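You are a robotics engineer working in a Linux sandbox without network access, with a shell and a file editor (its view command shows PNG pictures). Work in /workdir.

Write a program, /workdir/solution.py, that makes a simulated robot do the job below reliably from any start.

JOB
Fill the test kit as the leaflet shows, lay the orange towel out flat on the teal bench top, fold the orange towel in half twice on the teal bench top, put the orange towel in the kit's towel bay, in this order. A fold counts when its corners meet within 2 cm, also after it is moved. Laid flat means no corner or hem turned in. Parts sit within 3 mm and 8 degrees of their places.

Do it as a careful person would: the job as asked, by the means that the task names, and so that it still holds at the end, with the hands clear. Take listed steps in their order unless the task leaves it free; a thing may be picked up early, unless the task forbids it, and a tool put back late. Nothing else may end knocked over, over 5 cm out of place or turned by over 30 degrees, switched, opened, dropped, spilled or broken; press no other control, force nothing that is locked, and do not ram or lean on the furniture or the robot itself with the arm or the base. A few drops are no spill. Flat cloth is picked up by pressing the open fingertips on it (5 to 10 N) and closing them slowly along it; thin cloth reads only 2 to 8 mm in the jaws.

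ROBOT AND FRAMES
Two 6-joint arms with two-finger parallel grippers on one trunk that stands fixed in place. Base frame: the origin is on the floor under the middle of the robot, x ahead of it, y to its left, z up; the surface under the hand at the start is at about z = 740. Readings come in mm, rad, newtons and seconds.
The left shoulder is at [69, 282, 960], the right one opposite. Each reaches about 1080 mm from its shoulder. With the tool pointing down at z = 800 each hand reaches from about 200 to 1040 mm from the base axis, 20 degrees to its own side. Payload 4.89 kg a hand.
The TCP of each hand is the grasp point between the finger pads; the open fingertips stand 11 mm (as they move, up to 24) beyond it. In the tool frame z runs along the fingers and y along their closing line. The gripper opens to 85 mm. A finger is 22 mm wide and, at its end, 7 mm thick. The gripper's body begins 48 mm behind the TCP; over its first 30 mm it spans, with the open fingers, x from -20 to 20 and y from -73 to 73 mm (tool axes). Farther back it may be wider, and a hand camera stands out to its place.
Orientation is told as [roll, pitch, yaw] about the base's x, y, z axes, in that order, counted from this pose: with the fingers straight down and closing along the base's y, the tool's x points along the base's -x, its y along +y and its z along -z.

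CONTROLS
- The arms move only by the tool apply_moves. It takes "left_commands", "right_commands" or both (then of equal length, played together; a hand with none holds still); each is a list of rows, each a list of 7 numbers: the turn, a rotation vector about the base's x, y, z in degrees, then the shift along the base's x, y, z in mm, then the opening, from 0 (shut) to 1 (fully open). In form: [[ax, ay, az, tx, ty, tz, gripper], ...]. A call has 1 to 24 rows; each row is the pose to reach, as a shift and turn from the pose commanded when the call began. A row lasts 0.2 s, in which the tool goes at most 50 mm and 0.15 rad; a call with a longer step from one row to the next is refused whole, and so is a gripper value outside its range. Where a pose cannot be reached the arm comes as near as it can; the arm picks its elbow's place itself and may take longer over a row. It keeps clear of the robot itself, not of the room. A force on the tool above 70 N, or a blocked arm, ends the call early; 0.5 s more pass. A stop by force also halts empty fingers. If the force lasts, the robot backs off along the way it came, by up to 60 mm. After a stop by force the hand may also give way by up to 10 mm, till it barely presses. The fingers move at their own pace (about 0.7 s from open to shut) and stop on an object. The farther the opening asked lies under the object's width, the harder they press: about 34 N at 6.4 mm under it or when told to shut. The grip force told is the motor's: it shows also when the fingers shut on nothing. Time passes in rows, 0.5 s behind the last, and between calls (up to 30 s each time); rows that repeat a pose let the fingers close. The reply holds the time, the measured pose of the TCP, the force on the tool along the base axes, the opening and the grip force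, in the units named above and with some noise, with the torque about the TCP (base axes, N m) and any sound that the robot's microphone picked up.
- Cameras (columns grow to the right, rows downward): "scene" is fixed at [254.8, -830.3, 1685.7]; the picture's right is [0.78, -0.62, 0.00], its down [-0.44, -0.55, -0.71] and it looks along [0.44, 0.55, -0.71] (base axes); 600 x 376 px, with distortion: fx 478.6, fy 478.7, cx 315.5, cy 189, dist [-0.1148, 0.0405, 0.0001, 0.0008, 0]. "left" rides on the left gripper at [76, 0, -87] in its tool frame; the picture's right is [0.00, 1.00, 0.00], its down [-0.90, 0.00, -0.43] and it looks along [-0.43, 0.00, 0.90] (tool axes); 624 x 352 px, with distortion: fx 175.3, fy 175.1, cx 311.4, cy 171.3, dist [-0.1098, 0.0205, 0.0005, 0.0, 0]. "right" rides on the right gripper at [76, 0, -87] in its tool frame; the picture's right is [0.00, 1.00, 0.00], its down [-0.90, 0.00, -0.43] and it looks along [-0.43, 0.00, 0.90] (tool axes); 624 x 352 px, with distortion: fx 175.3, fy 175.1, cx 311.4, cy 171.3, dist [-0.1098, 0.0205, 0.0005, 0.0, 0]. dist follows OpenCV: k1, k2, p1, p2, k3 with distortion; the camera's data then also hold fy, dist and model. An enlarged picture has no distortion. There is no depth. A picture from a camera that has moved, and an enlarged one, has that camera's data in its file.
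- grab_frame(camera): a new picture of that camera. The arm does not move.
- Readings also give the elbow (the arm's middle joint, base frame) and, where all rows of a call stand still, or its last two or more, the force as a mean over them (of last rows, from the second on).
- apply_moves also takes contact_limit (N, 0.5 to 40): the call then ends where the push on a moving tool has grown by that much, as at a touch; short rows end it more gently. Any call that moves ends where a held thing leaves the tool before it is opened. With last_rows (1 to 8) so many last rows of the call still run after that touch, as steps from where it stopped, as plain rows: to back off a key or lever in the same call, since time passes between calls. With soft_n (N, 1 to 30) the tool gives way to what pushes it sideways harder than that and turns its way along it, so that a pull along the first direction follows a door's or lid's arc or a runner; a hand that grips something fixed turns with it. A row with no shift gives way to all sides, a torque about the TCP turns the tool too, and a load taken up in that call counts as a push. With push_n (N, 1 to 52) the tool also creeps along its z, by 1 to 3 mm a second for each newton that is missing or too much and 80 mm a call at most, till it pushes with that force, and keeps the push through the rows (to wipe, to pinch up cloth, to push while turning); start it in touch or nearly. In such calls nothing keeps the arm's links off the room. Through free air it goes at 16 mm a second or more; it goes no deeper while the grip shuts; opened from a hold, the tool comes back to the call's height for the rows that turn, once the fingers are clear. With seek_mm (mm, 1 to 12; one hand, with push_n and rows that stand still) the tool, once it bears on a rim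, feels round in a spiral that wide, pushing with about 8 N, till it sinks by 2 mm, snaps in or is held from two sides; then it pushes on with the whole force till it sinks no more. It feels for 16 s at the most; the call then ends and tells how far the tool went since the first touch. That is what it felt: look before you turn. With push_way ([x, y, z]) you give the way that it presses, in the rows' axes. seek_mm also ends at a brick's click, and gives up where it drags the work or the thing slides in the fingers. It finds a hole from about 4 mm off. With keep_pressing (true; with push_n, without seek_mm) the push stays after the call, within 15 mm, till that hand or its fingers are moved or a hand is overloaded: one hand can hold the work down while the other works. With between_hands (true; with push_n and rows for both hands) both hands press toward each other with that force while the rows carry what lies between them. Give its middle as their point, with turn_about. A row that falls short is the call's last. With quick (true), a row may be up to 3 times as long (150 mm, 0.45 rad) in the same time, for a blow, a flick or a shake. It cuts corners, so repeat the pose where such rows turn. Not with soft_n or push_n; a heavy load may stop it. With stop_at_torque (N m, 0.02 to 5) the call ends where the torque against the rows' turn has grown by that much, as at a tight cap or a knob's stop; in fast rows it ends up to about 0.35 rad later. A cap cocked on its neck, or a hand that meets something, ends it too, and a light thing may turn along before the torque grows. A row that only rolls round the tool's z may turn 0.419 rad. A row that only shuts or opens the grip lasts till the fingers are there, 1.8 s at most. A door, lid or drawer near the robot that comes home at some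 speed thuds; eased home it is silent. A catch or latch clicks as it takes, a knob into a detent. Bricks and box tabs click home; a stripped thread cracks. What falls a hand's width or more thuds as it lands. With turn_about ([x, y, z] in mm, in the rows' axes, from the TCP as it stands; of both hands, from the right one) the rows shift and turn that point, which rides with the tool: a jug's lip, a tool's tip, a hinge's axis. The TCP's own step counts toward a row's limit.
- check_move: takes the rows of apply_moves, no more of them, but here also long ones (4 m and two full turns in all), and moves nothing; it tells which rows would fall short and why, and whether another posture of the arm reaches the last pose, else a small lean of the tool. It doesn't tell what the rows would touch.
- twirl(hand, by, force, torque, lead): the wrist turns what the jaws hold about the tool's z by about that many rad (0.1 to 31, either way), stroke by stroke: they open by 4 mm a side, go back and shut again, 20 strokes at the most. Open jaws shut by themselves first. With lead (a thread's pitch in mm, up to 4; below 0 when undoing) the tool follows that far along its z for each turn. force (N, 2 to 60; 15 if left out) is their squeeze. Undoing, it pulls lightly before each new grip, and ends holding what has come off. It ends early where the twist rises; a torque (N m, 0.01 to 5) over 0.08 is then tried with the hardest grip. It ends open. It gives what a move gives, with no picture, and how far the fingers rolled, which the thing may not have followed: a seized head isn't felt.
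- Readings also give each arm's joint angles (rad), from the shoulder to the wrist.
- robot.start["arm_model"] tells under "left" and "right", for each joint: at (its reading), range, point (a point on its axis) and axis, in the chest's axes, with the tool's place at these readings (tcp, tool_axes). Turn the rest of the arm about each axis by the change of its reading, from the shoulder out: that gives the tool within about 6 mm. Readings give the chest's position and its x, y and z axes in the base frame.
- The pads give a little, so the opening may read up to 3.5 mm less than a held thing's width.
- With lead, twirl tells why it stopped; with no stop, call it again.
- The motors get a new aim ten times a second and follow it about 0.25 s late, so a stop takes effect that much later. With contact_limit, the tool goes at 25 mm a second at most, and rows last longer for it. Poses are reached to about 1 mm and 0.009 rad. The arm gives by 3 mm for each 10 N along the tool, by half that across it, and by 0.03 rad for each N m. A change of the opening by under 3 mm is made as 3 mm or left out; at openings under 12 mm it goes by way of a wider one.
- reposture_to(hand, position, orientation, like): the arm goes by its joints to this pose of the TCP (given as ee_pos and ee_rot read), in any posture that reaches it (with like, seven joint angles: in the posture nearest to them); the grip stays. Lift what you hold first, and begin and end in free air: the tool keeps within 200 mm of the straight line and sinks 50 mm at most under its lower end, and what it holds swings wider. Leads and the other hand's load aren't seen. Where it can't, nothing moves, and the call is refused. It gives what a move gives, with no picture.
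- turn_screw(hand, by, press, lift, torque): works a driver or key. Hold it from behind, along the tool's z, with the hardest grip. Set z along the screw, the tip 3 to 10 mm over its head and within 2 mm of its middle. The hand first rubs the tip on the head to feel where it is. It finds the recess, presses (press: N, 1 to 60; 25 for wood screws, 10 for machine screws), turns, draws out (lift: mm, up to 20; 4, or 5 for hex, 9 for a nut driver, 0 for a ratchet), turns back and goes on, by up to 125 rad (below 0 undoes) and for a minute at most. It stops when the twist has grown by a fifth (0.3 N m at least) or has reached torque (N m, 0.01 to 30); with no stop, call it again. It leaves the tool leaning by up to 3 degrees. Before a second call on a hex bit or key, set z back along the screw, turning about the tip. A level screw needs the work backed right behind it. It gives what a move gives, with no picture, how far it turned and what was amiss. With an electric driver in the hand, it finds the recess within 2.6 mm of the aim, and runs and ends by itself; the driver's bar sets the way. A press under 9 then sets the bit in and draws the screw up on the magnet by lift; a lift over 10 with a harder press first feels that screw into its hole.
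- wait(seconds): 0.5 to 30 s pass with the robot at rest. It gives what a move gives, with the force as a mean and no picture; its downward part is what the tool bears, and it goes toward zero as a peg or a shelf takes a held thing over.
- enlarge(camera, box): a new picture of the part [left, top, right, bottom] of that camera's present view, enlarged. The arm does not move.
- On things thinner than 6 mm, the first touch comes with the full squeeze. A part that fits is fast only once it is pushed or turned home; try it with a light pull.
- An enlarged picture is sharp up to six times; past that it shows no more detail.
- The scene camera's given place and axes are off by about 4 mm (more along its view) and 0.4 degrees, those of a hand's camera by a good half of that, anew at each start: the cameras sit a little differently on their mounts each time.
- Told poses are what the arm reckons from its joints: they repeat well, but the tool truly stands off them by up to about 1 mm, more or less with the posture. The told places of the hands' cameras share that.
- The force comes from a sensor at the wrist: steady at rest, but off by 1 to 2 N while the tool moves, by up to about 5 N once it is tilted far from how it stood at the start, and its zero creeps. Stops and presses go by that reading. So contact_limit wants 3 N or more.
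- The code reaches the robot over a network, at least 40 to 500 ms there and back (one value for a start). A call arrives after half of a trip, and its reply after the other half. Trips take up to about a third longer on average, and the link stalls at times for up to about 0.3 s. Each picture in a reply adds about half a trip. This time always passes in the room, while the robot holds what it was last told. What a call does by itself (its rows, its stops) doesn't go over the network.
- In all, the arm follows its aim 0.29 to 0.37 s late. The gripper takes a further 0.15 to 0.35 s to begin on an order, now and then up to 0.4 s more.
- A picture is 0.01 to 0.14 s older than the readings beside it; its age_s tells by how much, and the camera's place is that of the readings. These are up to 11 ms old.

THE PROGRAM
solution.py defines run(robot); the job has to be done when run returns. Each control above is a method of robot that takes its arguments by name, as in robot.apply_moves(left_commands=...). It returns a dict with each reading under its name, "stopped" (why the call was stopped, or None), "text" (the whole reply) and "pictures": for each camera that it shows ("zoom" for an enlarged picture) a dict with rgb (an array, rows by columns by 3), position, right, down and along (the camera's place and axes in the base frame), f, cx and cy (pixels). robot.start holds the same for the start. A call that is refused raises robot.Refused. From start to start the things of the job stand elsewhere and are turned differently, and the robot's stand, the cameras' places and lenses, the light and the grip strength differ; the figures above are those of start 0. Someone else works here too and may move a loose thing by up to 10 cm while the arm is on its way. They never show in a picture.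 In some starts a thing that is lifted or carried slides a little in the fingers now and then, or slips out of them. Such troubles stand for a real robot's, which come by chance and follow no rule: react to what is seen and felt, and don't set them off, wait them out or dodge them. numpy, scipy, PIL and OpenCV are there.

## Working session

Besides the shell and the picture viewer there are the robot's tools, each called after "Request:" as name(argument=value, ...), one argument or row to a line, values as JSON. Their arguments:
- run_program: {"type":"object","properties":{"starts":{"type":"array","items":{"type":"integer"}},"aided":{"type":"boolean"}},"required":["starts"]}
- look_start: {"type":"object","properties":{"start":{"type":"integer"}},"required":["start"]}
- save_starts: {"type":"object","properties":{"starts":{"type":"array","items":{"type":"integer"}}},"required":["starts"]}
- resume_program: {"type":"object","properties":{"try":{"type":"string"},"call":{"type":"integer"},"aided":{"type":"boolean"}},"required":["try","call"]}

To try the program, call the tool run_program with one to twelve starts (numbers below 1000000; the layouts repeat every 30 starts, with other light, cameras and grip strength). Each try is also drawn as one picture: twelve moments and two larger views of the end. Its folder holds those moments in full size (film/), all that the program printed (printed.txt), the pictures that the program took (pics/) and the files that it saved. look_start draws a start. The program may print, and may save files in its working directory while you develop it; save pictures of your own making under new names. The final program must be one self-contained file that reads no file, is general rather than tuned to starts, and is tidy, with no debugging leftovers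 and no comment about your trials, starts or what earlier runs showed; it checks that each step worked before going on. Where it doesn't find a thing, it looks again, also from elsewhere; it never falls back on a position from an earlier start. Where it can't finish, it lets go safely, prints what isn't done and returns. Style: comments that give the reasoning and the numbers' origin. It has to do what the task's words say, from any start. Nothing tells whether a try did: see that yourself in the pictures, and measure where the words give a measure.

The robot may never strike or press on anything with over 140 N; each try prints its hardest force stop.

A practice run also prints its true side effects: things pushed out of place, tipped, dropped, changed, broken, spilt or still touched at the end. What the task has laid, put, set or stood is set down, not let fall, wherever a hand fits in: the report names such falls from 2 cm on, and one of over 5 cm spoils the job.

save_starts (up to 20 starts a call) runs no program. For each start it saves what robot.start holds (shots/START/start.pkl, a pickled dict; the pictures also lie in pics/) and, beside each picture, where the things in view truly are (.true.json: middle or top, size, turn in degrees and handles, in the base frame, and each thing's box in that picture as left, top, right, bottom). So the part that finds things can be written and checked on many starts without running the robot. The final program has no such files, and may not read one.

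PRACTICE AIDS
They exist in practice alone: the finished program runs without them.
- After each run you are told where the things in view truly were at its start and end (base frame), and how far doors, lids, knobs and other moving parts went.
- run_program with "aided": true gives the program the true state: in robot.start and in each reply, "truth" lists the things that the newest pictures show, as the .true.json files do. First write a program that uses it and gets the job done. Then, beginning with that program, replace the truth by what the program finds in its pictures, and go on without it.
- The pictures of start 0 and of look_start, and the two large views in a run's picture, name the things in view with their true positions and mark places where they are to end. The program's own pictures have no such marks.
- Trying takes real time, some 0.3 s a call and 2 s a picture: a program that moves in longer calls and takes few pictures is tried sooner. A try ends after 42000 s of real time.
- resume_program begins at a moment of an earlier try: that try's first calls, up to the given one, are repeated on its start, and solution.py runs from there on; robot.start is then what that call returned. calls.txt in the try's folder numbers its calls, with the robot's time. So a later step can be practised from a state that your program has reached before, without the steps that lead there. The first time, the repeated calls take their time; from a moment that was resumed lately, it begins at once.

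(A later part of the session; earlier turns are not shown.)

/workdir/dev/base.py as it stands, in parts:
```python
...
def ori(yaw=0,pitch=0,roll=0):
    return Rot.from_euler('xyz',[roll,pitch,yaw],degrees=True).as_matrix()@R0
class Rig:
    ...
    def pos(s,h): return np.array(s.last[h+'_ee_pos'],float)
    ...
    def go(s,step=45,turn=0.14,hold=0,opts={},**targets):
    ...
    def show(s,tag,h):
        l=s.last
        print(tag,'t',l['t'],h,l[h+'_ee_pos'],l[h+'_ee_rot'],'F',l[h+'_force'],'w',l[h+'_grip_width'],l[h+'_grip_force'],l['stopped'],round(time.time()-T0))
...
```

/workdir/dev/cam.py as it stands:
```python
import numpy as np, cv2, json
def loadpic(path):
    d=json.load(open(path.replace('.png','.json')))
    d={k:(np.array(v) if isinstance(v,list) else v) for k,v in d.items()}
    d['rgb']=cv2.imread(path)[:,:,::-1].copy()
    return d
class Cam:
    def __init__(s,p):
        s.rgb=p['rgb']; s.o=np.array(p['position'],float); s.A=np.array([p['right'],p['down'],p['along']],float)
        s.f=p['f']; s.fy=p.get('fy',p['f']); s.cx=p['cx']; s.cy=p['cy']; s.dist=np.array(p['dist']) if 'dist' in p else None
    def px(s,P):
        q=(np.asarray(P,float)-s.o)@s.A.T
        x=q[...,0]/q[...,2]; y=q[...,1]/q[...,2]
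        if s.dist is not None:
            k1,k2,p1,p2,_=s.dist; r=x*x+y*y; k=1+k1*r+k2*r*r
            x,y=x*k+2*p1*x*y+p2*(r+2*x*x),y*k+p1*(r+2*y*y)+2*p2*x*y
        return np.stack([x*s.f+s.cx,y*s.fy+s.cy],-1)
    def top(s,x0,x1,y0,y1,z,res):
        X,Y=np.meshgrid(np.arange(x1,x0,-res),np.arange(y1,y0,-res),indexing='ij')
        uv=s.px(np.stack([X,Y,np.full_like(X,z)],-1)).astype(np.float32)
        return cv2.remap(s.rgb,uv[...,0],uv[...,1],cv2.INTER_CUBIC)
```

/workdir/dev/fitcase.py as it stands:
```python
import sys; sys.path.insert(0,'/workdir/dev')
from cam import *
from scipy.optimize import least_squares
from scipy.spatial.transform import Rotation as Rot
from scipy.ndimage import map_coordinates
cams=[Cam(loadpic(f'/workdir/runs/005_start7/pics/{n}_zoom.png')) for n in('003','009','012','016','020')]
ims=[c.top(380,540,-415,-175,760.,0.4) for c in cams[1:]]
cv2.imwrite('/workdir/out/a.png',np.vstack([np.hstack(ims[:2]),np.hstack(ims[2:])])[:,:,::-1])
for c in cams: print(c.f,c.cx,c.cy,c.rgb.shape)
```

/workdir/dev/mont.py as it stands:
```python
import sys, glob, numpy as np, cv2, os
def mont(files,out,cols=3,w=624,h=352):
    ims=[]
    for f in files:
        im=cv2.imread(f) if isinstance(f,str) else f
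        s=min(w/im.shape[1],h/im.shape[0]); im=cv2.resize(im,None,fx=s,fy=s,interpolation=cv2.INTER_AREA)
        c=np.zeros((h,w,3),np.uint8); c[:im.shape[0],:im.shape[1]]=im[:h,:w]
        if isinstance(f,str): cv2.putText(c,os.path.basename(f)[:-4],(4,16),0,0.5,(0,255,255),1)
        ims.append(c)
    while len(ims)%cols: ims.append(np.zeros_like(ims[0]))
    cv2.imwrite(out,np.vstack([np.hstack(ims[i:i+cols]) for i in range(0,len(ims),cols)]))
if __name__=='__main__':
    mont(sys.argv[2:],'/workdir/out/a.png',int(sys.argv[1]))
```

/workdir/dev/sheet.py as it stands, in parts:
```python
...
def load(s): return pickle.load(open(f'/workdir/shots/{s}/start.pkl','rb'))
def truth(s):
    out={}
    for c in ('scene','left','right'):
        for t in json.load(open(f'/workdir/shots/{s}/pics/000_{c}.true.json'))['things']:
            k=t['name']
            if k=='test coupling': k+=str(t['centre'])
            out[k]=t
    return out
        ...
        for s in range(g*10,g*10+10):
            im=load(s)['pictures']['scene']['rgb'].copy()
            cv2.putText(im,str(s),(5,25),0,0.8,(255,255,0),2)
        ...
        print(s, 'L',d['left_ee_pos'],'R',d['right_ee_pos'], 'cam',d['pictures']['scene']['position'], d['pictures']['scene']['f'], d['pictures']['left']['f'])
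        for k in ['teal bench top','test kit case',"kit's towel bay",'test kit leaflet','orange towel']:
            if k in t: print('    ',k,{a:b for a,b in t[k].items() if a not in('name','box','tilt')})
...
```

View /workdir/out/a.png

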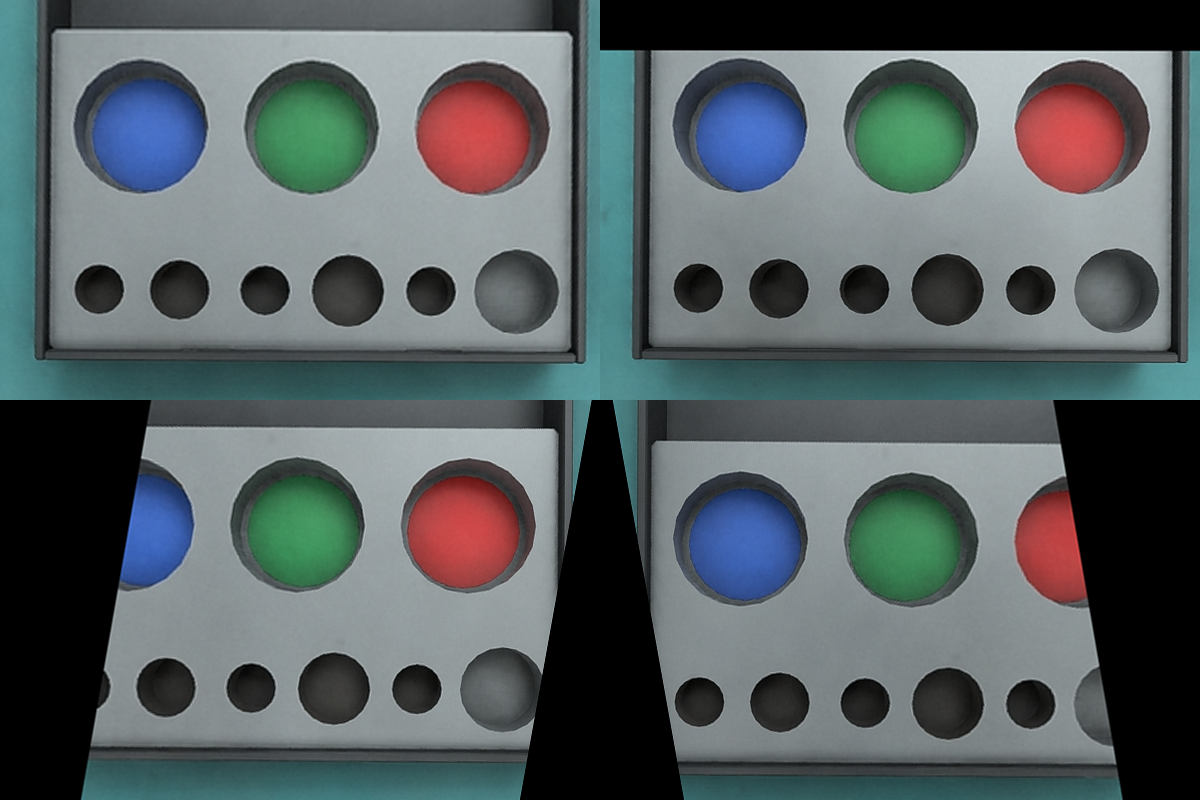

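```bash
cd /workdir; cat >> dev/fitcase.py <<'E'
init=[(489,-231,26.5),(489,-299,26.5),(489,-367,26.5),(424.5,-214.5,10),(424.5,-246.5,12),(424.5,-281,10),(424.5,-314,14),(424.5,-347,10),(424.5,-381,16.7)]
def rim(c,x,y,r,z,span):
    a=np.linspace(0,2*np.pi,48,endpoint=False); rr=np.arange(r-span,r+span,0.15)
    P=np.stack([x+np.cos(a)[:,None]*rr,y+np.sin(a)[:,None]*rr,np.full((48,len(rr)),z)],-1)
    uv=c.px(P); g=c.rgb.astype(float).min(2)
    ok=(uv[...,0]>1).all(1)&(uv[...,0]<622).all(1)&(uv[...,1]>1).all(1)&(uv[...,1]<348).all(1)
    v=map_coordinates(g,[uv[...,1],uv[...,0]],order=1)
    from scipy.ndimage import gaussian_filter1d
    d=gaussian_filter1d(v,3,axis=1,order=1); i=d.argmax(1)
    return uv[np.arange(48),i][ok]
def unp(c,uv,z,m):
    A=Rot.from_rotvec(m[3:]).as_matrix()@c.A; o=c.o+m[:3]@c.A
    d=np.stack([(uv[:,0]-c.cx)/c.f,(uv[:,1]-c.cy)/c.f,np.ones(len(uv))],1)@A
    return o+d*((z-o[2])/d[:,2])[:,None]
obs=[]
for k,c in enumerate(cams[1:]):
    for j,(x,y,r) in enumerate(init):
        cx,cy=x,y
        for span in (7,3,2):
            uv=rim(c,cx,cy,r,760,span)
            if len(uv)<30: break
            P=unp(c,uv,760,np.zeros(6))
            s=least_squares(lambda q:np.hypot(P[:,0]-q[0],P[:,1]-q[1])-q[2],[cx,cy,r],loss='cauchy',f_scale=.4); cx,cy=s.x[:2]
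        if len(uv)>=30: obs.append((c,j,uv)); print(k,j,s.x.round(1),np.std(s.fun).round(2),end=' | ')
    print()
def res(q):
    m=q[:6]*[1,1,1,.01,.01,.01]; z=q[6]; C=q[7:].reshape(9,3)
    out=[]
    for c,j,uv in obs:
        P=unp(c,uv,z,m); out.append(np.hypot(P[:,0]-C[j,0],P[:,1]-C[j,1])-C[j,2])
    return np.concatenate(out+[q[:3]/2,q[3:6]/.4])
s=least_squares(res,np.r_[np.zeros(6),760,np.ravel(init)],loss='soft_l1',f_scale=.3)
print(s.x[:7].round(2)); print((s.x[7:].reshape(9,3)-[558,-295,0]).round(2), np.std(s.fun))
E
python3 dev/fitcase.py
```

```text
232.6 310.9 266.5 (350, 624, 3)
312.6 310.5 314.0 (350, 624, 3)
312.6 310.5 314.0 (350, 624, 3)
312.6 310.5 314.0 (350, 624, 3)
312.6 310.5 314.0 (350, 624, 3)
0 0 [ 489.5 -231.1   26.7] 0.12 | 0 1 [ 489.2 -299.4   26.7] 0.13 | 0 2 [ 488.8 -367.7   26.7] 0.14 | 0 3 [ 424.4 -214.5    9.8] 0.07 | 0 4 [ 424.3 -246.7   11.8] 0.07 | 0 5 [ 424.  -280.8    9.8] 0.07 | 0 6 [ 423.8 -314.    14.3] 0.08 | 0 7 [ 423.6 -347.2    9.8] 0.05 | 0 8 [ 423.4 -381.4   16.8] 0.09 | 
1 0 [ 490.1 -230.8   26.7] 0.11 | 1 1 [ 489.7 -299.2   26.8] 0.12 | 1 2 [ 489.3 -367.7   26.8] 0.14 | 1 3 [ 424.9 -214.2    9.8] 0.05 | 1 4 [ 424.7 -246.4   11.8] 0.07 | 1 5 [ 424.5 -280.6    9.8] 0.06 | 1 6 [ 424.3 -313.8   14.3] 0.08 | 1 7 [ 424.1 -347.1    9.8] 0.06 | 1 8 [ 423.9 -381.5   16.9] 0.08 | 
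2 1 [ 490.2 -293.7   26.7] 0.12 | 2 2 [ 489.8 -362.1   26.8] 0.1 | 2 4 [ 425.1 -241.2   11.8] 0.06 | 2 5 [ 424.9 -275.2    9.8] 0.06 | 2 6 [ 424.7 -308.4   14.3] 0.07 | 2 7 [ 424.5 -341.5    9.8] 0.06 | 2 8 [ 424.2 -375.8   16.8] 0.08 | 
3 0 [ 484.7 -231.    26.7] 0.12 | 3 1 [ 484.2 -299.3   26.7] 0.19 | 3 3 [ 419.4 -214.5    9.8] 0.04 | 3 4 [ 419.2 -246.7   11.8] 0.06 | 3 5 [ 418.9 -280.9    9.8] 0.05 | 3 6 [ 418.8 -314.    14.3] 0.07 | 3 7 [ 418.5 -347.1    9.8] 0.08 | 
[ 2.4200e+00 -3.8900e+00 -3.5000e-01  5.6000e-01 -3.3000e-01 -9.0000e-02
  7.5993e+02]
[[ -71.07   66.94   26.6 ]
 [ -71.47   -1.06   26.59]
 [ -71.92  -69.06   26.57]
 [-135.95   83.25    9.73]
 [-136.15   51.29   11.73]
 [-136.36   17.32    9.73]
 [-136.54  -15.65   14.18]
 [-136.74  -48.62    9.72]
 [-136.92  -82.62   16.69]] 0.12967928063948234
```

```bash
cd /workdir
cat > dev/cols.py <<'E'
import sys; sys.path.insert(0,'/workdir/dev')
from cam import *; from sheet import *
ims=[]
for s in range(30):
    d=load(s); t=truth(s); b=np.array(t['teal bench top']['top']); c=Cam(d['pictures']['right'])
    im=c.top(b[0]-330,b[0]+150,b[1]-460,b[1]+200,760.,2.2)
    hs=cv2.cvtColor(im,cv2.COLOR_RGB2HSV); m=(hs[...,0]>70)&(hs[...,0]<105)&(hs[...,1]>50)
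    teal=np.median(im[m],0)
    c2=Cam(d['pictures']['left']); im2=c2.top(b[0]-330,b[0]+150,b[1]+60,b[1]+500,760.,2.2); hs=cv2.cvtColor(im2,cv2.COLOR_RGB2HSV); m=(hs[...,0]>70)&(hs[...,0]<105)&(hs[...,1]>50)
    o=(hs[...,0]<20)&(hs[...,1]>120)
    print(s,teal,np.median(im2[m],0),np.median(im2[o],0),end=' ; ' if s%2==0 else '\n')
    im=im.copy(); cv2.putText(im,str(s),(3,15),0,.5,(255,255,0),1); ims.append(im[:218,:300])
cv2.imwrite('/workdir/out/a.png',np.vstack([np.hstack(ims[i:i+6]) for i in range(0,30,6)])[:,:,::-1])
E
python3 dev/cols.py
```

```text
0 [ 74. 114. 107.] [ 77. 119. 111.] [173.  87.  38.] ; 1 [ 75. 119. 115.] [ 63. 105. 102.] [140.  74.  31.]
2 [ 77. 121. 117.] [ 82. 130. 122.] [187.  95.  39.] ; 3 [102. 167. 165.] [ 80. 129. 124.] [172.  90.  38.]
4 [ 75. 127. 129.] [ 80. 140. 146.] [165.  91.  43.] ; 5 [ 85. 140. 136.] [ 86. 140. 132.] [191. 105.  47.]
6 [ 77. 128. 132.] [ 67. 117. 122.] [140.  77.  37.] ; 7 [ 82. 143. 145.] [ 89. 151. 157.] [198. 112.  54.]
8 [ 72. 118. 116.] [107. 179. 177.] [231. 129.  61.] ; 9 [ 76. 125. 123.] [ 74. 126. 125.] [159.  87.  39.]
10 [ 80. 130. 127.] [ 84. 141. 137.] [185. 101.  44.] ; 11 [ 80. 131. 134.] [ 76. 125. 126.] [157.  82.  40.]
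12 [ 89.5 141.  135. ] [ 75. 120. 116.] [164.  84.  35.] ; 13 [101. 151. 142.] [ 91. 141. 134.] [187.  97.  43.]
14 [ 76. 121. 116.] [ 64. 121. 124.] [148.  87.  39.] ; 15 [ 79. 125. 123.] [ 81. 130. 130.] [176.  93.  42.]
16 [ 68. 109. 106.] [ 79. 132. 128.] [182.  93.  38.] ; 17 [ 75. 119. 113.] [ 74. 128. 124.] [168.  92.  40.]
18 [ 73. 118. 114.] [ 73. 124. 122.] [150.  79.  37.] ; 19 [ 74. 122. 125.] [ 60. 111. 119.] [140.  78.  37.]
20 [ 88. 146. 146.] [ 85. 137. 134.] [190.  97.  41.] ; 21 [ 79. 129. 129.] [ 59. 101. 101.] [137.  71.  31.]
22 [ 93. 141. 133.] [ 78. 135. 137.] [173.  98.  45.] ; 23 [ 95. 145. 138.] [ 98. 160. 157.] [207. 110.  50.]
24 [ 94. 150. 153.] [ 68. 111. 115.] [149.  77.  36.] ; 25 [ 77. 118. 114.] [ 59. 102. 102.] [132.  70.  30.]
26 [ 77. 121. 117.] [ 72. 115. 112.] [155.  80.  34.] ; 27 [ 61. 107. 113.] [ 69. 117. 122.] [151.  80.  37.]
28 [ 87. 135. 129.] [ 71. 119. 114.] [160.  84.  35.] ; 29 [ 90. 152. 156.] [ 91. 151. 156.] [184.  99.  48.]
```

View /workdir/out/a.png

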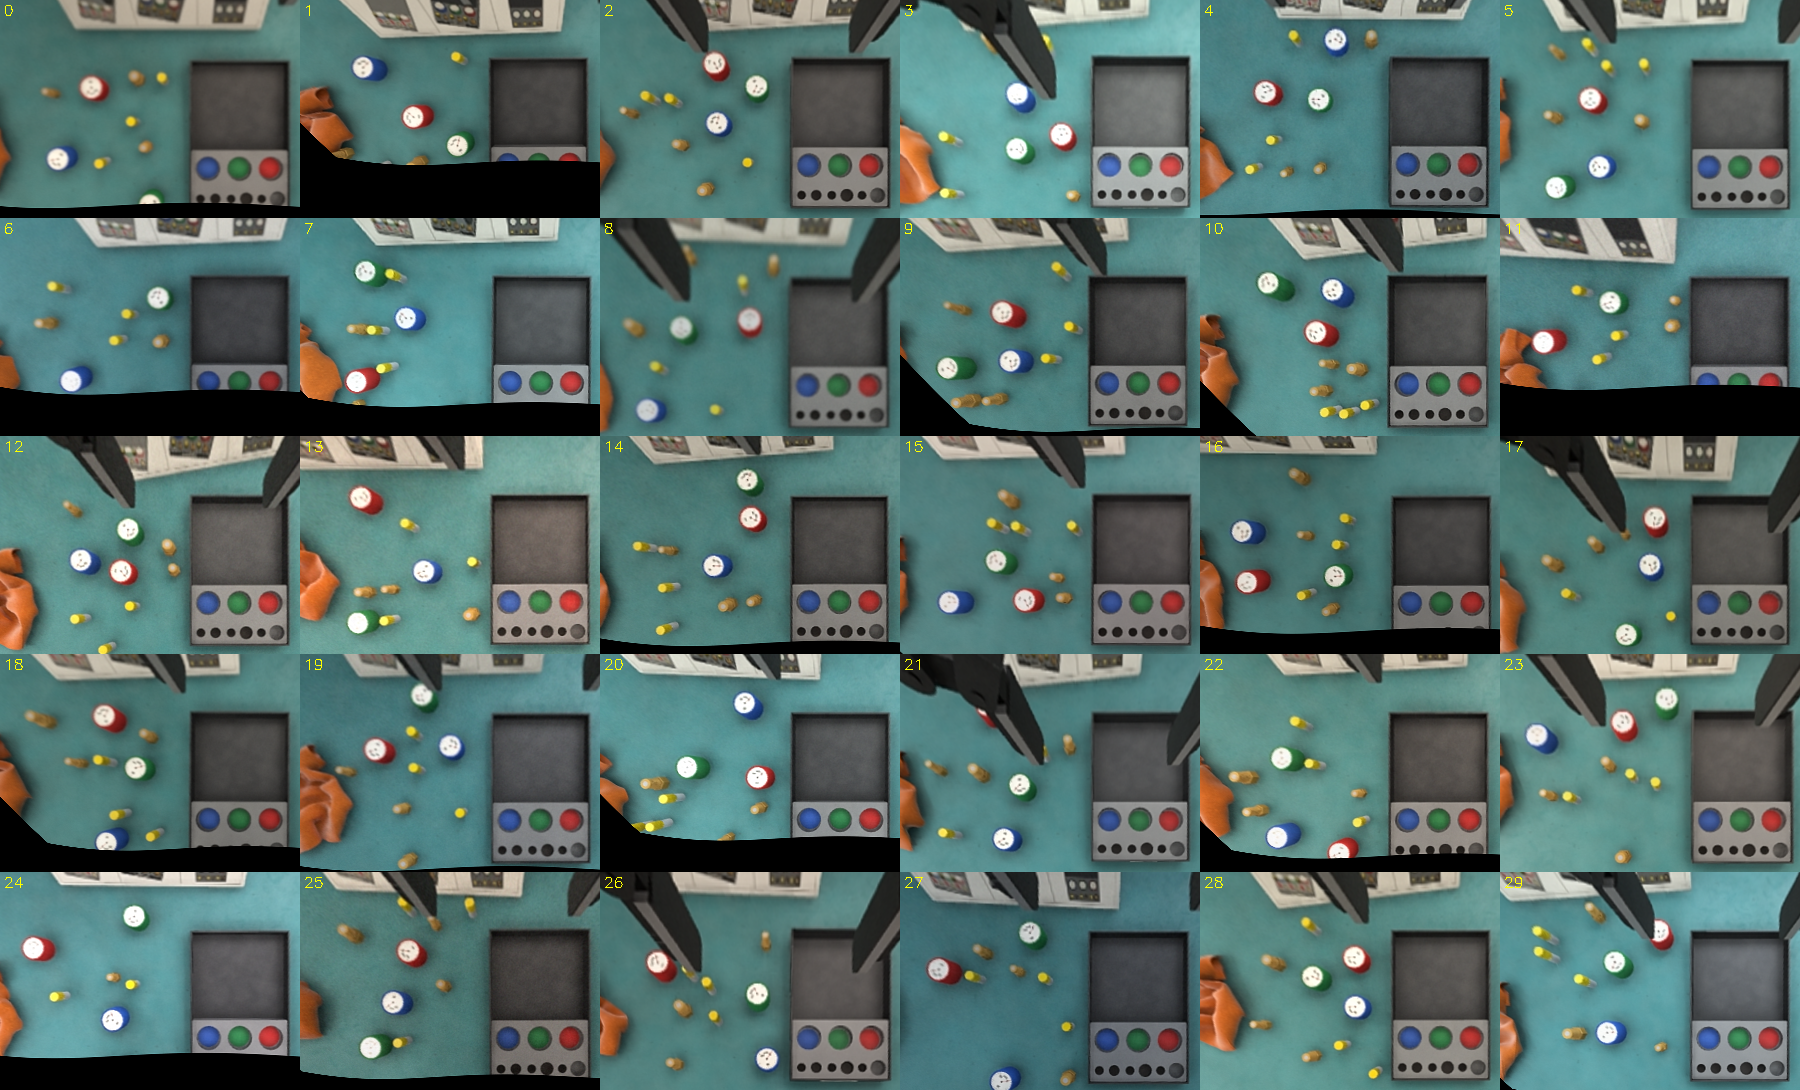

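```bash
cd /workdir; cat dev/base.py > solution.py; cat >> solution.py <<'E'
def ext(w): return 24-(56.9-np.sqrt(57.15**2-(w/2-5)**2))
def run(robot):
    g=Rig(robot); H='right'
    T=robot.start['truth']
    by=lambda n:[t for t in T if n in t['name']]
    c=np.array(by('kit case')[0]['centre'])+[-71.5,0,0]
    cp=by('coupling')
    jobs=[(by('red')[0],(0,-68),52,(0,0),0),(by('green')[0],(0,0),52,(1.5,0),0),(by('blue')[0],(0,68),52,(2,2),0),
          (by('large')[0],(-65,-82),22,(0,0),0),(by('medium')[0],(-65,-15),18,(1.5,0),90),(by('small')[0],(-65,52),14,(2,2),-60),
          (cp[0],(-65,-48),20,(0,0),0),(cp[1],(-65,18),20,(0,1.5),0),(cp[2],(-65,84),20,(-2,2),0)]
    g.go(left=([500,480,1050],ori(),1),right=([560,-60,1080],ori(),1))
    robot.enlarge(camera='right',box=[142,10,482,202])
    for t,(dx,dy),w,err,yaw in jobs:
        p=np.array(t['centre']); top=t['foot_top_z'][1]; op=(w+14)/85
        g.go(right=([p[0],p[1],840],ori(yaw),op)); g.show(t['name'],H)
        robot.enlarge(camera='right',box=[232,120,392,210])
        zg=top-12+ext(w)
        g.go(right=([p[0],p[1],zg],ori(yaw),op)); g.show('down',H)
        g.go(right=(None,None,0)); g.show('shut',H)
        q=c[:2]+[dx+err[0],dy+err[1]]
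        g.go(right=[([p[0],p[1],zg+48],ori(yaw),0),([q[0],q[1],zg+48],ori(90),0)]); g.show('over',H)
        robot.enlarge(camera='right',box=[192,110,432,246])
        g.go(right=([q[0],q[1],zg+24],ori(90),0)); g.show('low',H)
        g.go(right=([q[0],q[1],zg+1],ori(90),0),step=3,opts=dict(contact_limit=4)); g.show('touch',H); print('   dz',g.pos(H)[2]-zg)
        if g.pos(H)[2]-zg>12:
            g.go(right=(None,None,0),hold=2,opts=dict(push_n=8,seek_mm=4)); g.show('seek',H); print('   dz',g.pos(H)[2]-zg, g.last['text'][:300])
        g.go(right=(None,None,(g.last['right_grip_width']+8)/85)); g.show('open',H)
        g.go(right=(g.pos(H)+[0,0,50],None,None))
    g.go(right=([c[0]-20,c[1],880],ori(0),1))
    z=robot.enlarge(camera='right',box=[162,20,462,190])
    L=np.array(by('leaflet')[0]['centre'])
    g.go(right=([L[0]-230,L[1]-130,900],ori(0,-20),1)); g.show('leaf','right')
    robot.enlarge(camera='right',box=[252,180,352,236])
E
```

```text
(no output)
```

Request:
run_program(
  starts=[7],
  aided=true,
)

```text
start 7: the program ran to its end; ended at 248 s after 103 calls; force stops 0; side effects: none; picture: runs/006_start7/film.png
truly, at the start (base frame, mm): blue test gauge middle [627.0, 0.0, 755.0], turned 179.0 degrees; green test gauge middle [728.0, 89.0, 755.0], turned 164.0 degrees; red test gauge middle [489.0, 105.0, 755.0], turned 92.0 degrees; small test adapter middle [430.0, 124.0, 756.0], turned 85.0 degrees; test coupling middle [722.0, 29.0, 758.0], turned -23.0 degrees; medium test adapter middle [604.0, 115.0, 756.0], turned 15.0 degrees; test coupling middle [601.0, 68.0, 758.0], turned -26.0 degrees; large test adapter middle [414.0, -106.0, 756.0], turned 156.0 degrees; test coupling middle [518.0, 46.0, 758.0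], turned 64.0 degrees; orange towel middle [524.0, 271.0, 756.0], its own corners [[575.0, 297.0, 741.0], [634.0, 261.0, 754.0], [441.0, 216.0, 741.0], [484.0, 356.0, 755.0]], 32% lying open; teal bench top top [700.0, 30.0, 740.0], turned -90.0 degrees; kit's towel bay top [622.0, -295.0, 744.0], turned -90.0 degrees; test kit case middle [558.0, -295.0, 754.0], turned -90.0 degrees; test kit leaflet middle [902.0, -118.0, 873.0], turned -88.0 degrees
truly, at the end (base frame, mm): blue test gauge middle [489.0, -227.0, 767.0], turned -90.0 degrees; green test gauge middle [488.0, -294.0, 767.0], turned -104.0 degrees; red test gauge middle [486.0, -362.0, 767.0], turned -178.0 degrees; small test adapter middle [425.0, -241.0, 768.0], turned -125.0 degrees; test coupling middle [421.0, -342.0, 770.0], turned 67.0 degrees; medium test adapter middle [423.0, -309.0, 768.0], turned 14.0 degrees; test coupling middle [422.0, -275.0, 770.0], turned 64.0 degrees; large test adapter middle [420.0, -373.0, 768.0], turned -123.0 degrees; test coupling middle [424.0, -209.0, 770.0], turned 154.0 degrees; orange towel middle [524.0, 271.0, 756.0], its own corners [[575.0, 297.0, 741.0], [634.0, 261.0, 754.0], [441.0, 216.0, 741.0], [484.0, 356.0, 755.0]], 32% lying open; teal bench top top [700.0, 30.0, 740.0], turned -90.0 degrees; kit's towel bay top [623.0, -299.0, 744.0], turned -92.0 degrees; test kit case middle [559.0, -297.0, 754.0], turned -92.0 degrees; test kit leaflet middle [902.0, -118.0, 873.0], turned -88.0 degrees
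w 27.9 0.0 None 816
test coupling t 206.8 right [600.8, 68.5, 839.9] [0.002, 0.0, 0.002] F [0.4, -0.2, -0.6] w 34.0 0.0 None 830
down t 208.3 right [601.7, 67.5, 787.9] [-0.005, -0.002, -0.005] F [-0.6, 0.5, 0.2] w 34.0 0.1 None 836
shut t 209.8 right [601.5, 67.5, 787.7] [0.002, 0.002, -0.005] F [-0.1, 0.5, 0.6] w 19.5 33.1 None 842
over t 213.4 right [421.2, -276.1, 836.8] [-0.003, -0.002, 1.576] F [-0.1, 0.5, -0.2] w 19.5 33.4 None 857
low t 214.8 right [420.8, -274.8, 811.8] [-0.002, -0.002, 1.566] F [-0.8, 0.2, -0.6] w 19.5 32.9 None 865
touch t 216.8 right [422.3, -275.2, 800.0] [-0.002, -0.002, 1.566] F [0.3, 0.2, 0.5] w 19.5 32.8 stopped in row 7 (right hand): the force on the tool changed by as much as was asked; the commanded pose now lies on the row's line, as far along as the tool got 878
   dz 11.969142813409235
open t 218.2 right [422.3, -275.2, 800.0] [-0.002, -0.002, 1.574] F [0.3, -0.3, 0.2] w 27.9 0.1 None 885
test coupling t 222.8 right [518.2, 46.0, 840.0] [0.002, 0.0, 0.0] F [-0.1, 0.0, 0.1] w 34.0 0.0 None 901
down t 224.3 right [518.3, 46.3, 788.4] [0.002, 0.002, 0.0] F [0.2, 0.1, 0.0] w 34.0 0.1 None 908
shut t 226.0 right [518.0, 46.1, 788.5] [0.003, 0.002, 0.0] F [-0.4, 0.1, 0.8] w 19.5 32.7 None 915
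over t 229.7 right [419.3, -209.0, 836.0] [-0.002, -0.004, 1.566] F [0.1, -0.2, -0.4] w 19.5 32.9 None 935
low t 231.0 right [419.6, -209.3, 812.6] [0.0, 0.005, 1.573] F [-0.4, 0.2, 1.8] w 19.5 32.4 None 944
touch t 232.2 right [419.6, -209.4, 812.6] [-0.001, 0.004, 1.573] F [0.2, 0.7, 0.6] w 19.5 33.0 stopped in row 2 (right hand): the force on the tool changed by as much as was asked; the commanded pose now lies on the row's line, as far along as the tool got 952
   dz 24.569142813409258
seek t 239.9 right [424.2, -209.4, 800.3] [-0.009, 0.016, 1.572] F [0.2, 0.4, 0.7] w 19.5 32.5 stopped in row 3 (right hand): it sank and bears again, or is held from two sides; the commanded pose is now the measured one 1011
   dz 12.26914281340919 t: 239.9
left_ee_pos: [499.5, 480.3, 1049.9]
left_ee_rot: [0.0, 0.002, -0.002]
left_force: [0.1, -0.3, -0.1]
left_mean force: [0.08, -0.39, 0.0]
left_torque: [0.0, 0.01, 0.01]
left_grip_width: 85.3
left_grip_force: 0.2
left_joint angles: [-0.442, -0.138, 0.0, 1.937, 1.798, 1.571, -0.445]
left_elbow:
open t 241.4 right [424.3, -209.4, 800.3] [-0.009, 0.016, 1.572] F [0.1, 0.4, 0.3] w 27.9 0.0 None 1019
leaf t 248.1 right [671.9, -247.4, 899.7] [0.0, -0.34, -0.002] F [-0.6, 0.4, -0.3] w 85.3 0.1 None 1041
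```

```bash
cd /workdir; grep -E "^(touch|seek|   dz|shut|low)" runs/006_start7/printed.txt | cut -c1-175 | sed 's/(right hand): the force on the tool//; s/stopped in//' | head -36; cd runs/006_start7/pics; python3 -c "
import sys,glob; sys.path.insert(0,'/workdir/dev')
from mont import mont
mont(sorted(glob.glob('*zoom.png')),'/workdir/out/a.png',4,468,264)"
```

```text
shut t 8.5 right [489.5, 104.8, 778.8] [0.0, 0.0, 0.0] F [-0.6, 0.1, 0.2] w 52.1 32.0 None 30
low t 13.6 right [487.0, -362.7, 802.1] [-0.002, -0.002, 1.571] F [-0.1, -0.4, -1.2] w 52.1 32.2 None 49
touch t 15.6 right [487.1, -363.0, 790.9] [-0.002, -0.002, 1.571] F [-0.7, 0.3, 1.3] w 52.1 32.4  row 7  changed by as much as was
   dz 12.64811856575534
seek t 33.1 right [487.7, -362.7, 788.6] [-0.002, 0.0, 1.558] F [-0.1, 1.8, 5.3] w 52.1 32.6 None 135
   dz 10.348118565755385 t: 33.1
shut t 43.8 right [728.4, 88.5, 778.9] [0.002, 0.003, -0.002] F [-0.3, 0.5, 0.4] w 51.7 32.1 None 161
low t 48.7 right [488.3, -295.3, 802.3] [-0.002, -0.009, 1.578] F [-0.7, 0.4, -2.1] w 51.7 32.5 None 182
touch t 50.8 right [487.8, -295.2, 790.9] [-0.005, 0.0, 1.569] F [-0.1, 0.4, 0.9] w 51.7 32.3  row 7  changed by as much as was as
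   dz 12.64811856575534
seek t 68.2 right [487.4, -294.9, 790.0] [-0.002, 0.005, 1.552] F [-1.0, -1.3, 7.9] w 51.7 32.4 None 265
   dz 11.748118565755362 t: 68.2
shut t 78.5 right [627.5, -0.2, 778.9] [0.0, -0.002, 0.002] F [0.0, 0.8, 2.5] w 52.1 32.9 None 291
low t 83.5 right [488.2, -224.9, 803.2] [-0.004, 0.002, 1.573] F [-0.5, 0.2, 0.1] w 52.1 32.8 None 308
touch t 84.6 right [488.4, -225.0, 803.1] [-0.004, 0.003, 1.571] F [-0.3, 0.3, 0.7] w 52.1 32.7  row 2  changed by as much as was 
   dz 24.848118565755385
seek t 91.8 right [488.0, -224.3, 791.0] [-0.005, 0.021, 1.573] F [-0.3, -0.1, 0.9] w 52.1 32.7  row 3 (right hand): it sank and bears again, or is held from two sid
   dz 12.748118565755362 t: 91.8
shut t 101.0 right [414.0, -106.5, 784.2] [0.003, 0.005, 0.0] F [-0.5, -0.4, 0.7] w 22.5 33.7 None 363
low t 106.0 right [421.9, -376.4, 808.2] [-0.004, 0.005, 1.576] F [-0.7, 0.5, 2.0] w 22.5 32.5 None 382
touch t 107.1 right [421.8, -376.4, 808.1] [-0.002, 0.005, 1.576] F [0.3, 0.0, 0.0] w 22.5 33.2  row 2  changed by as much as was 
   dz 24.16583333944277
seek t 124.7 right [419.1, -377.8, 805.4] [-0.004, 0.002, 1.587] F [-0.6, 2.0, 8.0] w 22.5 32.2 None 475
   dz 21.465833339442725 t: 124.7
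shut t 136.7 right [603.0, 115.6, 784.0] [0.0, 0.003, 1.571] F [-0.4, 0.0, 0.1] w 18.9 32.5 None 511
low t 141.6 right [423.3, -310.3, 808.6] [0.002, -0.004, 1.571] F [0.5, 0.7, 0.1] w 18.9 32.8 None 534
touch t 143.6 right [423.2, -310.0, 795.8] [0.004, -0.004, 1.571] F [-0.1, 0.2, -0.2] w 18.9 32.5  row 7  changed by as much as wa
   dz 11.690154359093299
shut t 154.3 right [430.2, 124.0, 784.0] [0.0, 0.002, -1.04] F [0.3, 0.5, 0.5] w 15.1 32.8 None 578
low t 160.6 right [423.3, -241.1, 808.3] [-0.009, 0.002, 1.565] F [-0.2, 0.3, -0.5] w 15.1 33.1 None 606
touch t 162.0 right [424.1, -240.9, 806.9] [-0.007, 0.004, 1.569] F [0.1, -0.4, -0.1] w 15.1 33.0  row 3  changed by as much as wa
   dz 22.685006346844375
seek t 181.0 right [425.0, -241.2, 795.7] [-0.004, -0.002, 1.559] F [-2.9, 2.3, 9.4] w 15.1 33.0 None 725
   dz 11.485006346844443 t: 181.0
shut t 190.6 right [722.0, 29.2, 788.1] [-0.002, 0.002, 0.0] F [-0.7, 0.3, 1.2] w 19.5 32.9 None 752
low t 195.7 right [422.3, -342.6, 811.5] [-0.003, -0.002, 1.567] F [0.2, 0.9, 0.1] w 19.5 32.8 None 779
```

View /workdir/out/a.png

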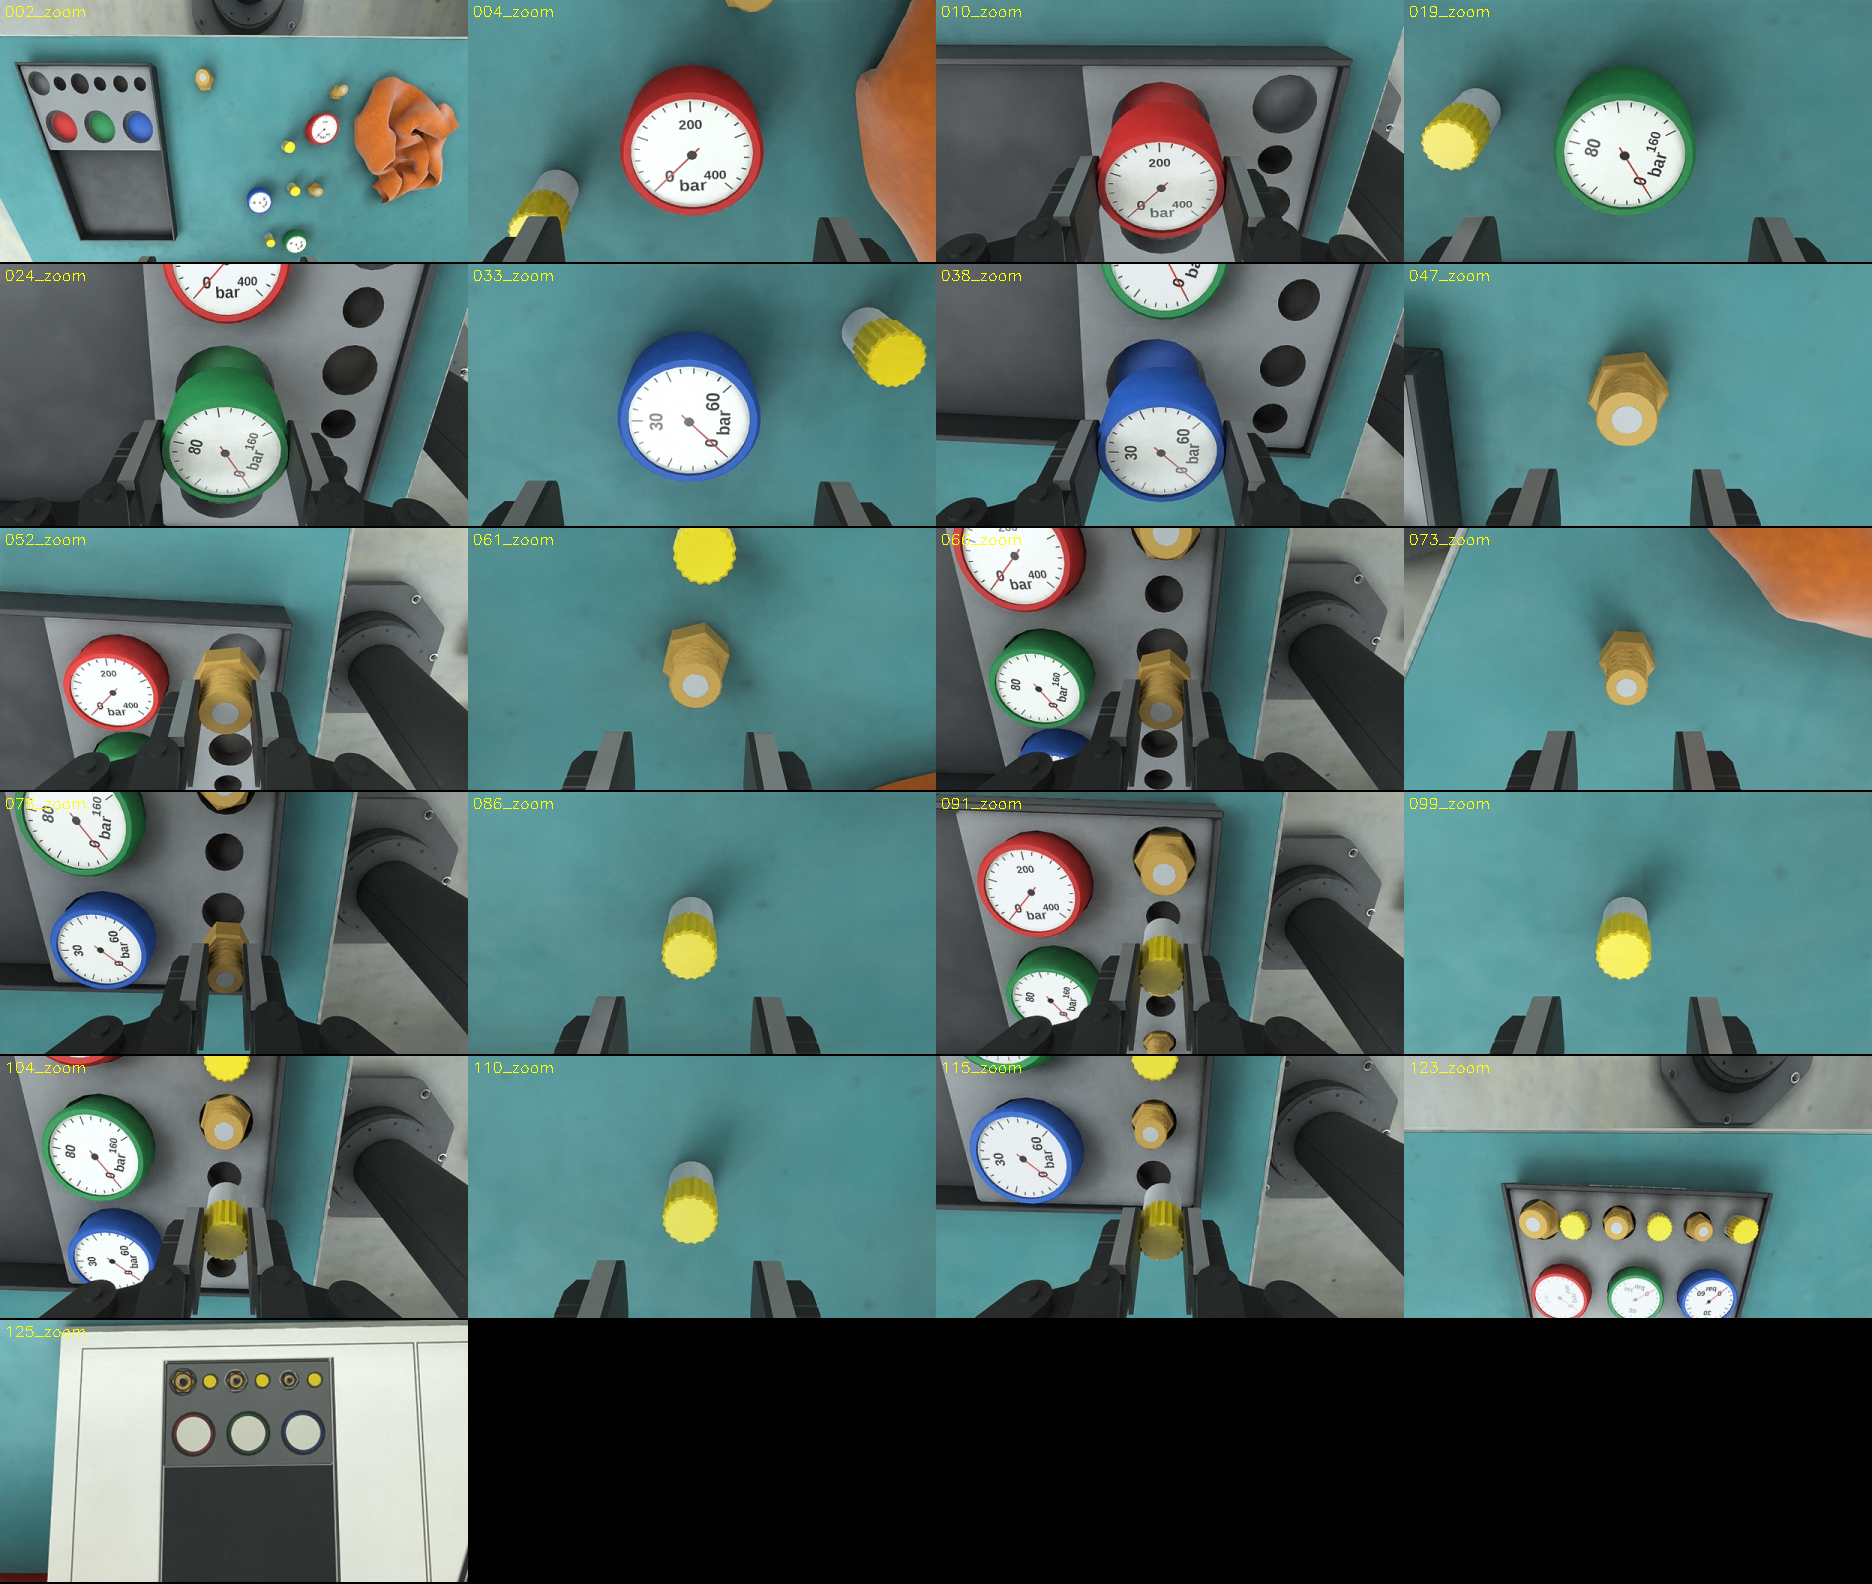

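```bash
cd /workdir
which gcc cc g++ clang; python3 -c "import numba" ; cat > dev/dims.py <<'E'
import sys; sys.path.insert(0,'/workdir/dev')
from cam import *; from sheet import *
from scipy.spatial.transform import Rotation as Rot
m=np.array([2.42,-3.89,-.35,.0056,-.0033,-.0009])
ims=[]
for n,(x,y,z) in {'004':(489,105,770),'047':(414,-106,772),'061':(604,115,772),'073':(430,124,772),'086':(722,29,776),'099':(601,68,776)}.items():
    c=Cam(loadpic(f'/workdir/runs/006_start7/pics/{n}_zoom.png')); c.o=c.o+m[:3]@c.A; c.A=Rot.from_rotvec(m[3:]).as_matrix()@c.A
    im=c.top(x-35,x+35,y-35,y+35,float(z),1/6).copy(); print(n,c.o-[x,y,z],c.f)
    for r in range(5,30,5): cv2.circle(im,(210,210),r*6,(0,0,0) if r%10 else (255,0,255),1)
    ims.append(im[:420,:420])
    hs=cv2.cvtColor(c.rgb,cv2.COLOR_RGB2HSV)
    print([tuple(hs[int(v),int(u)].tolist()) for u,v in c.px([[x,y,z],[x,y+7,z],[x+24.5,y,z]])])
cv2.imwrite('/workdir/out/a.png',np.vstack([np.hstack(ims[:3]),np.hstack(ims[3:])])[:,:,::-1])
ds=[];rel=[];nn=[]
for s in range(30):
    t=truth(s); P=np.array([v['centre'][:2]+[v['size'][0]/2] for k,v in t.items() if 'gauge' in k or 'adapt' in k or 'coupl' in k]); G=np.array(t['test kit case']['centre'][:2])+[-71.5,0]
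    rel.append(P[:,:2]-G); D=np.linalg.norm(P[:,None,:2]-P[:,:2],axis=2)-P[:,None,2]-P[:,2]+np.eye(len(P))*999; nn.append(D.min())
    if 'test kit leaflet' in t:
        L=t['test kit leaflet']; a=np.radians(L['yaw']+90); ds.append((round(float((-(P[:,:2]-L['centre'][:2])@[np.cos(a),np.sin(a)]-96.5-P[:,2]).min())),int(L['centre'][0]-G[0]),int(L['centre'][1]-G[1])))
rel=np.vstack(rel); print(rel.min(0),rel.max(0),np.round(sorted(nn)[:8]),sorted(ds))
E
python3 dev/dims.py
```

```text
004 [-79.658513   1.923353 154.538301] 660.4
[(75, 8, 255), (75, 8, 254), (91, 100, 127)]
047 [-79.35234    2.124026 152.723882] 660.4
[(94, 17, 214), (21, 128, 213), (91, 100, 160)]
061 [ -1.226053 -80.359145 153.045741] 660.4
[(95, 17, 193), (91, 100, 130), (91, 103, 136)]
073 [-37.912664  70.4722   152.617601] 660.4
[(99, 17, 211), (21, 134, 211), (92, 103, 153)]
086 [-79.780769   1.592809 149.244702] 660.4
[(28, 157, 232), (28, 204, 209), (91, 110, 130)]
099 [-79.866594   1.716157 148.947946] 660.4
[(28, 157, 245), (31, 138, 194), (92, 115, 158)]
[-101.5  141. ] [289.5 468. ] [20. 21. 22. 23. 23. 24. 24. 26.] [(33, 428, 242), (34, 426, 150), (36, 407, 114), (37, 433, 207), (40, 419, 199), (41, 407, 107), (42, 432, 230), (44, 415, 177), (48, 393, 161), (48, 426, 255), (49, 402, 248), (52, 402, 343), (52, 420, 177), (52, 440, 196), (66, 377, 351), (66, 416, 136), (76, 423, 217), (84, 410, 118), (100, 411, 159), (112, 438, 152)]which: no gcc in (/usr/local/sbin:/usr/local/bin:/usr/sbin:/usr/bin:/sbin:/bin)
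which: no cc in (/usr/local/sbin:/usr/local/bin:/usr/sbin:/usr/bin:/sbin:/bin)
which: no g++ in (/usr/local/sbin:/usr/local/bin:/usr/sbin:/usr/bin:/sbin:/bin)
which: no clang in (/usr/local/sbin:/usr/local/bin:/usr/sbin:/usr/bin:/sbin:/bin)
Traceback (most recent call last):
  File "<string>", line 1, in <module>
    import numba
ModuleNotFoundError: No module named 'numba'
```

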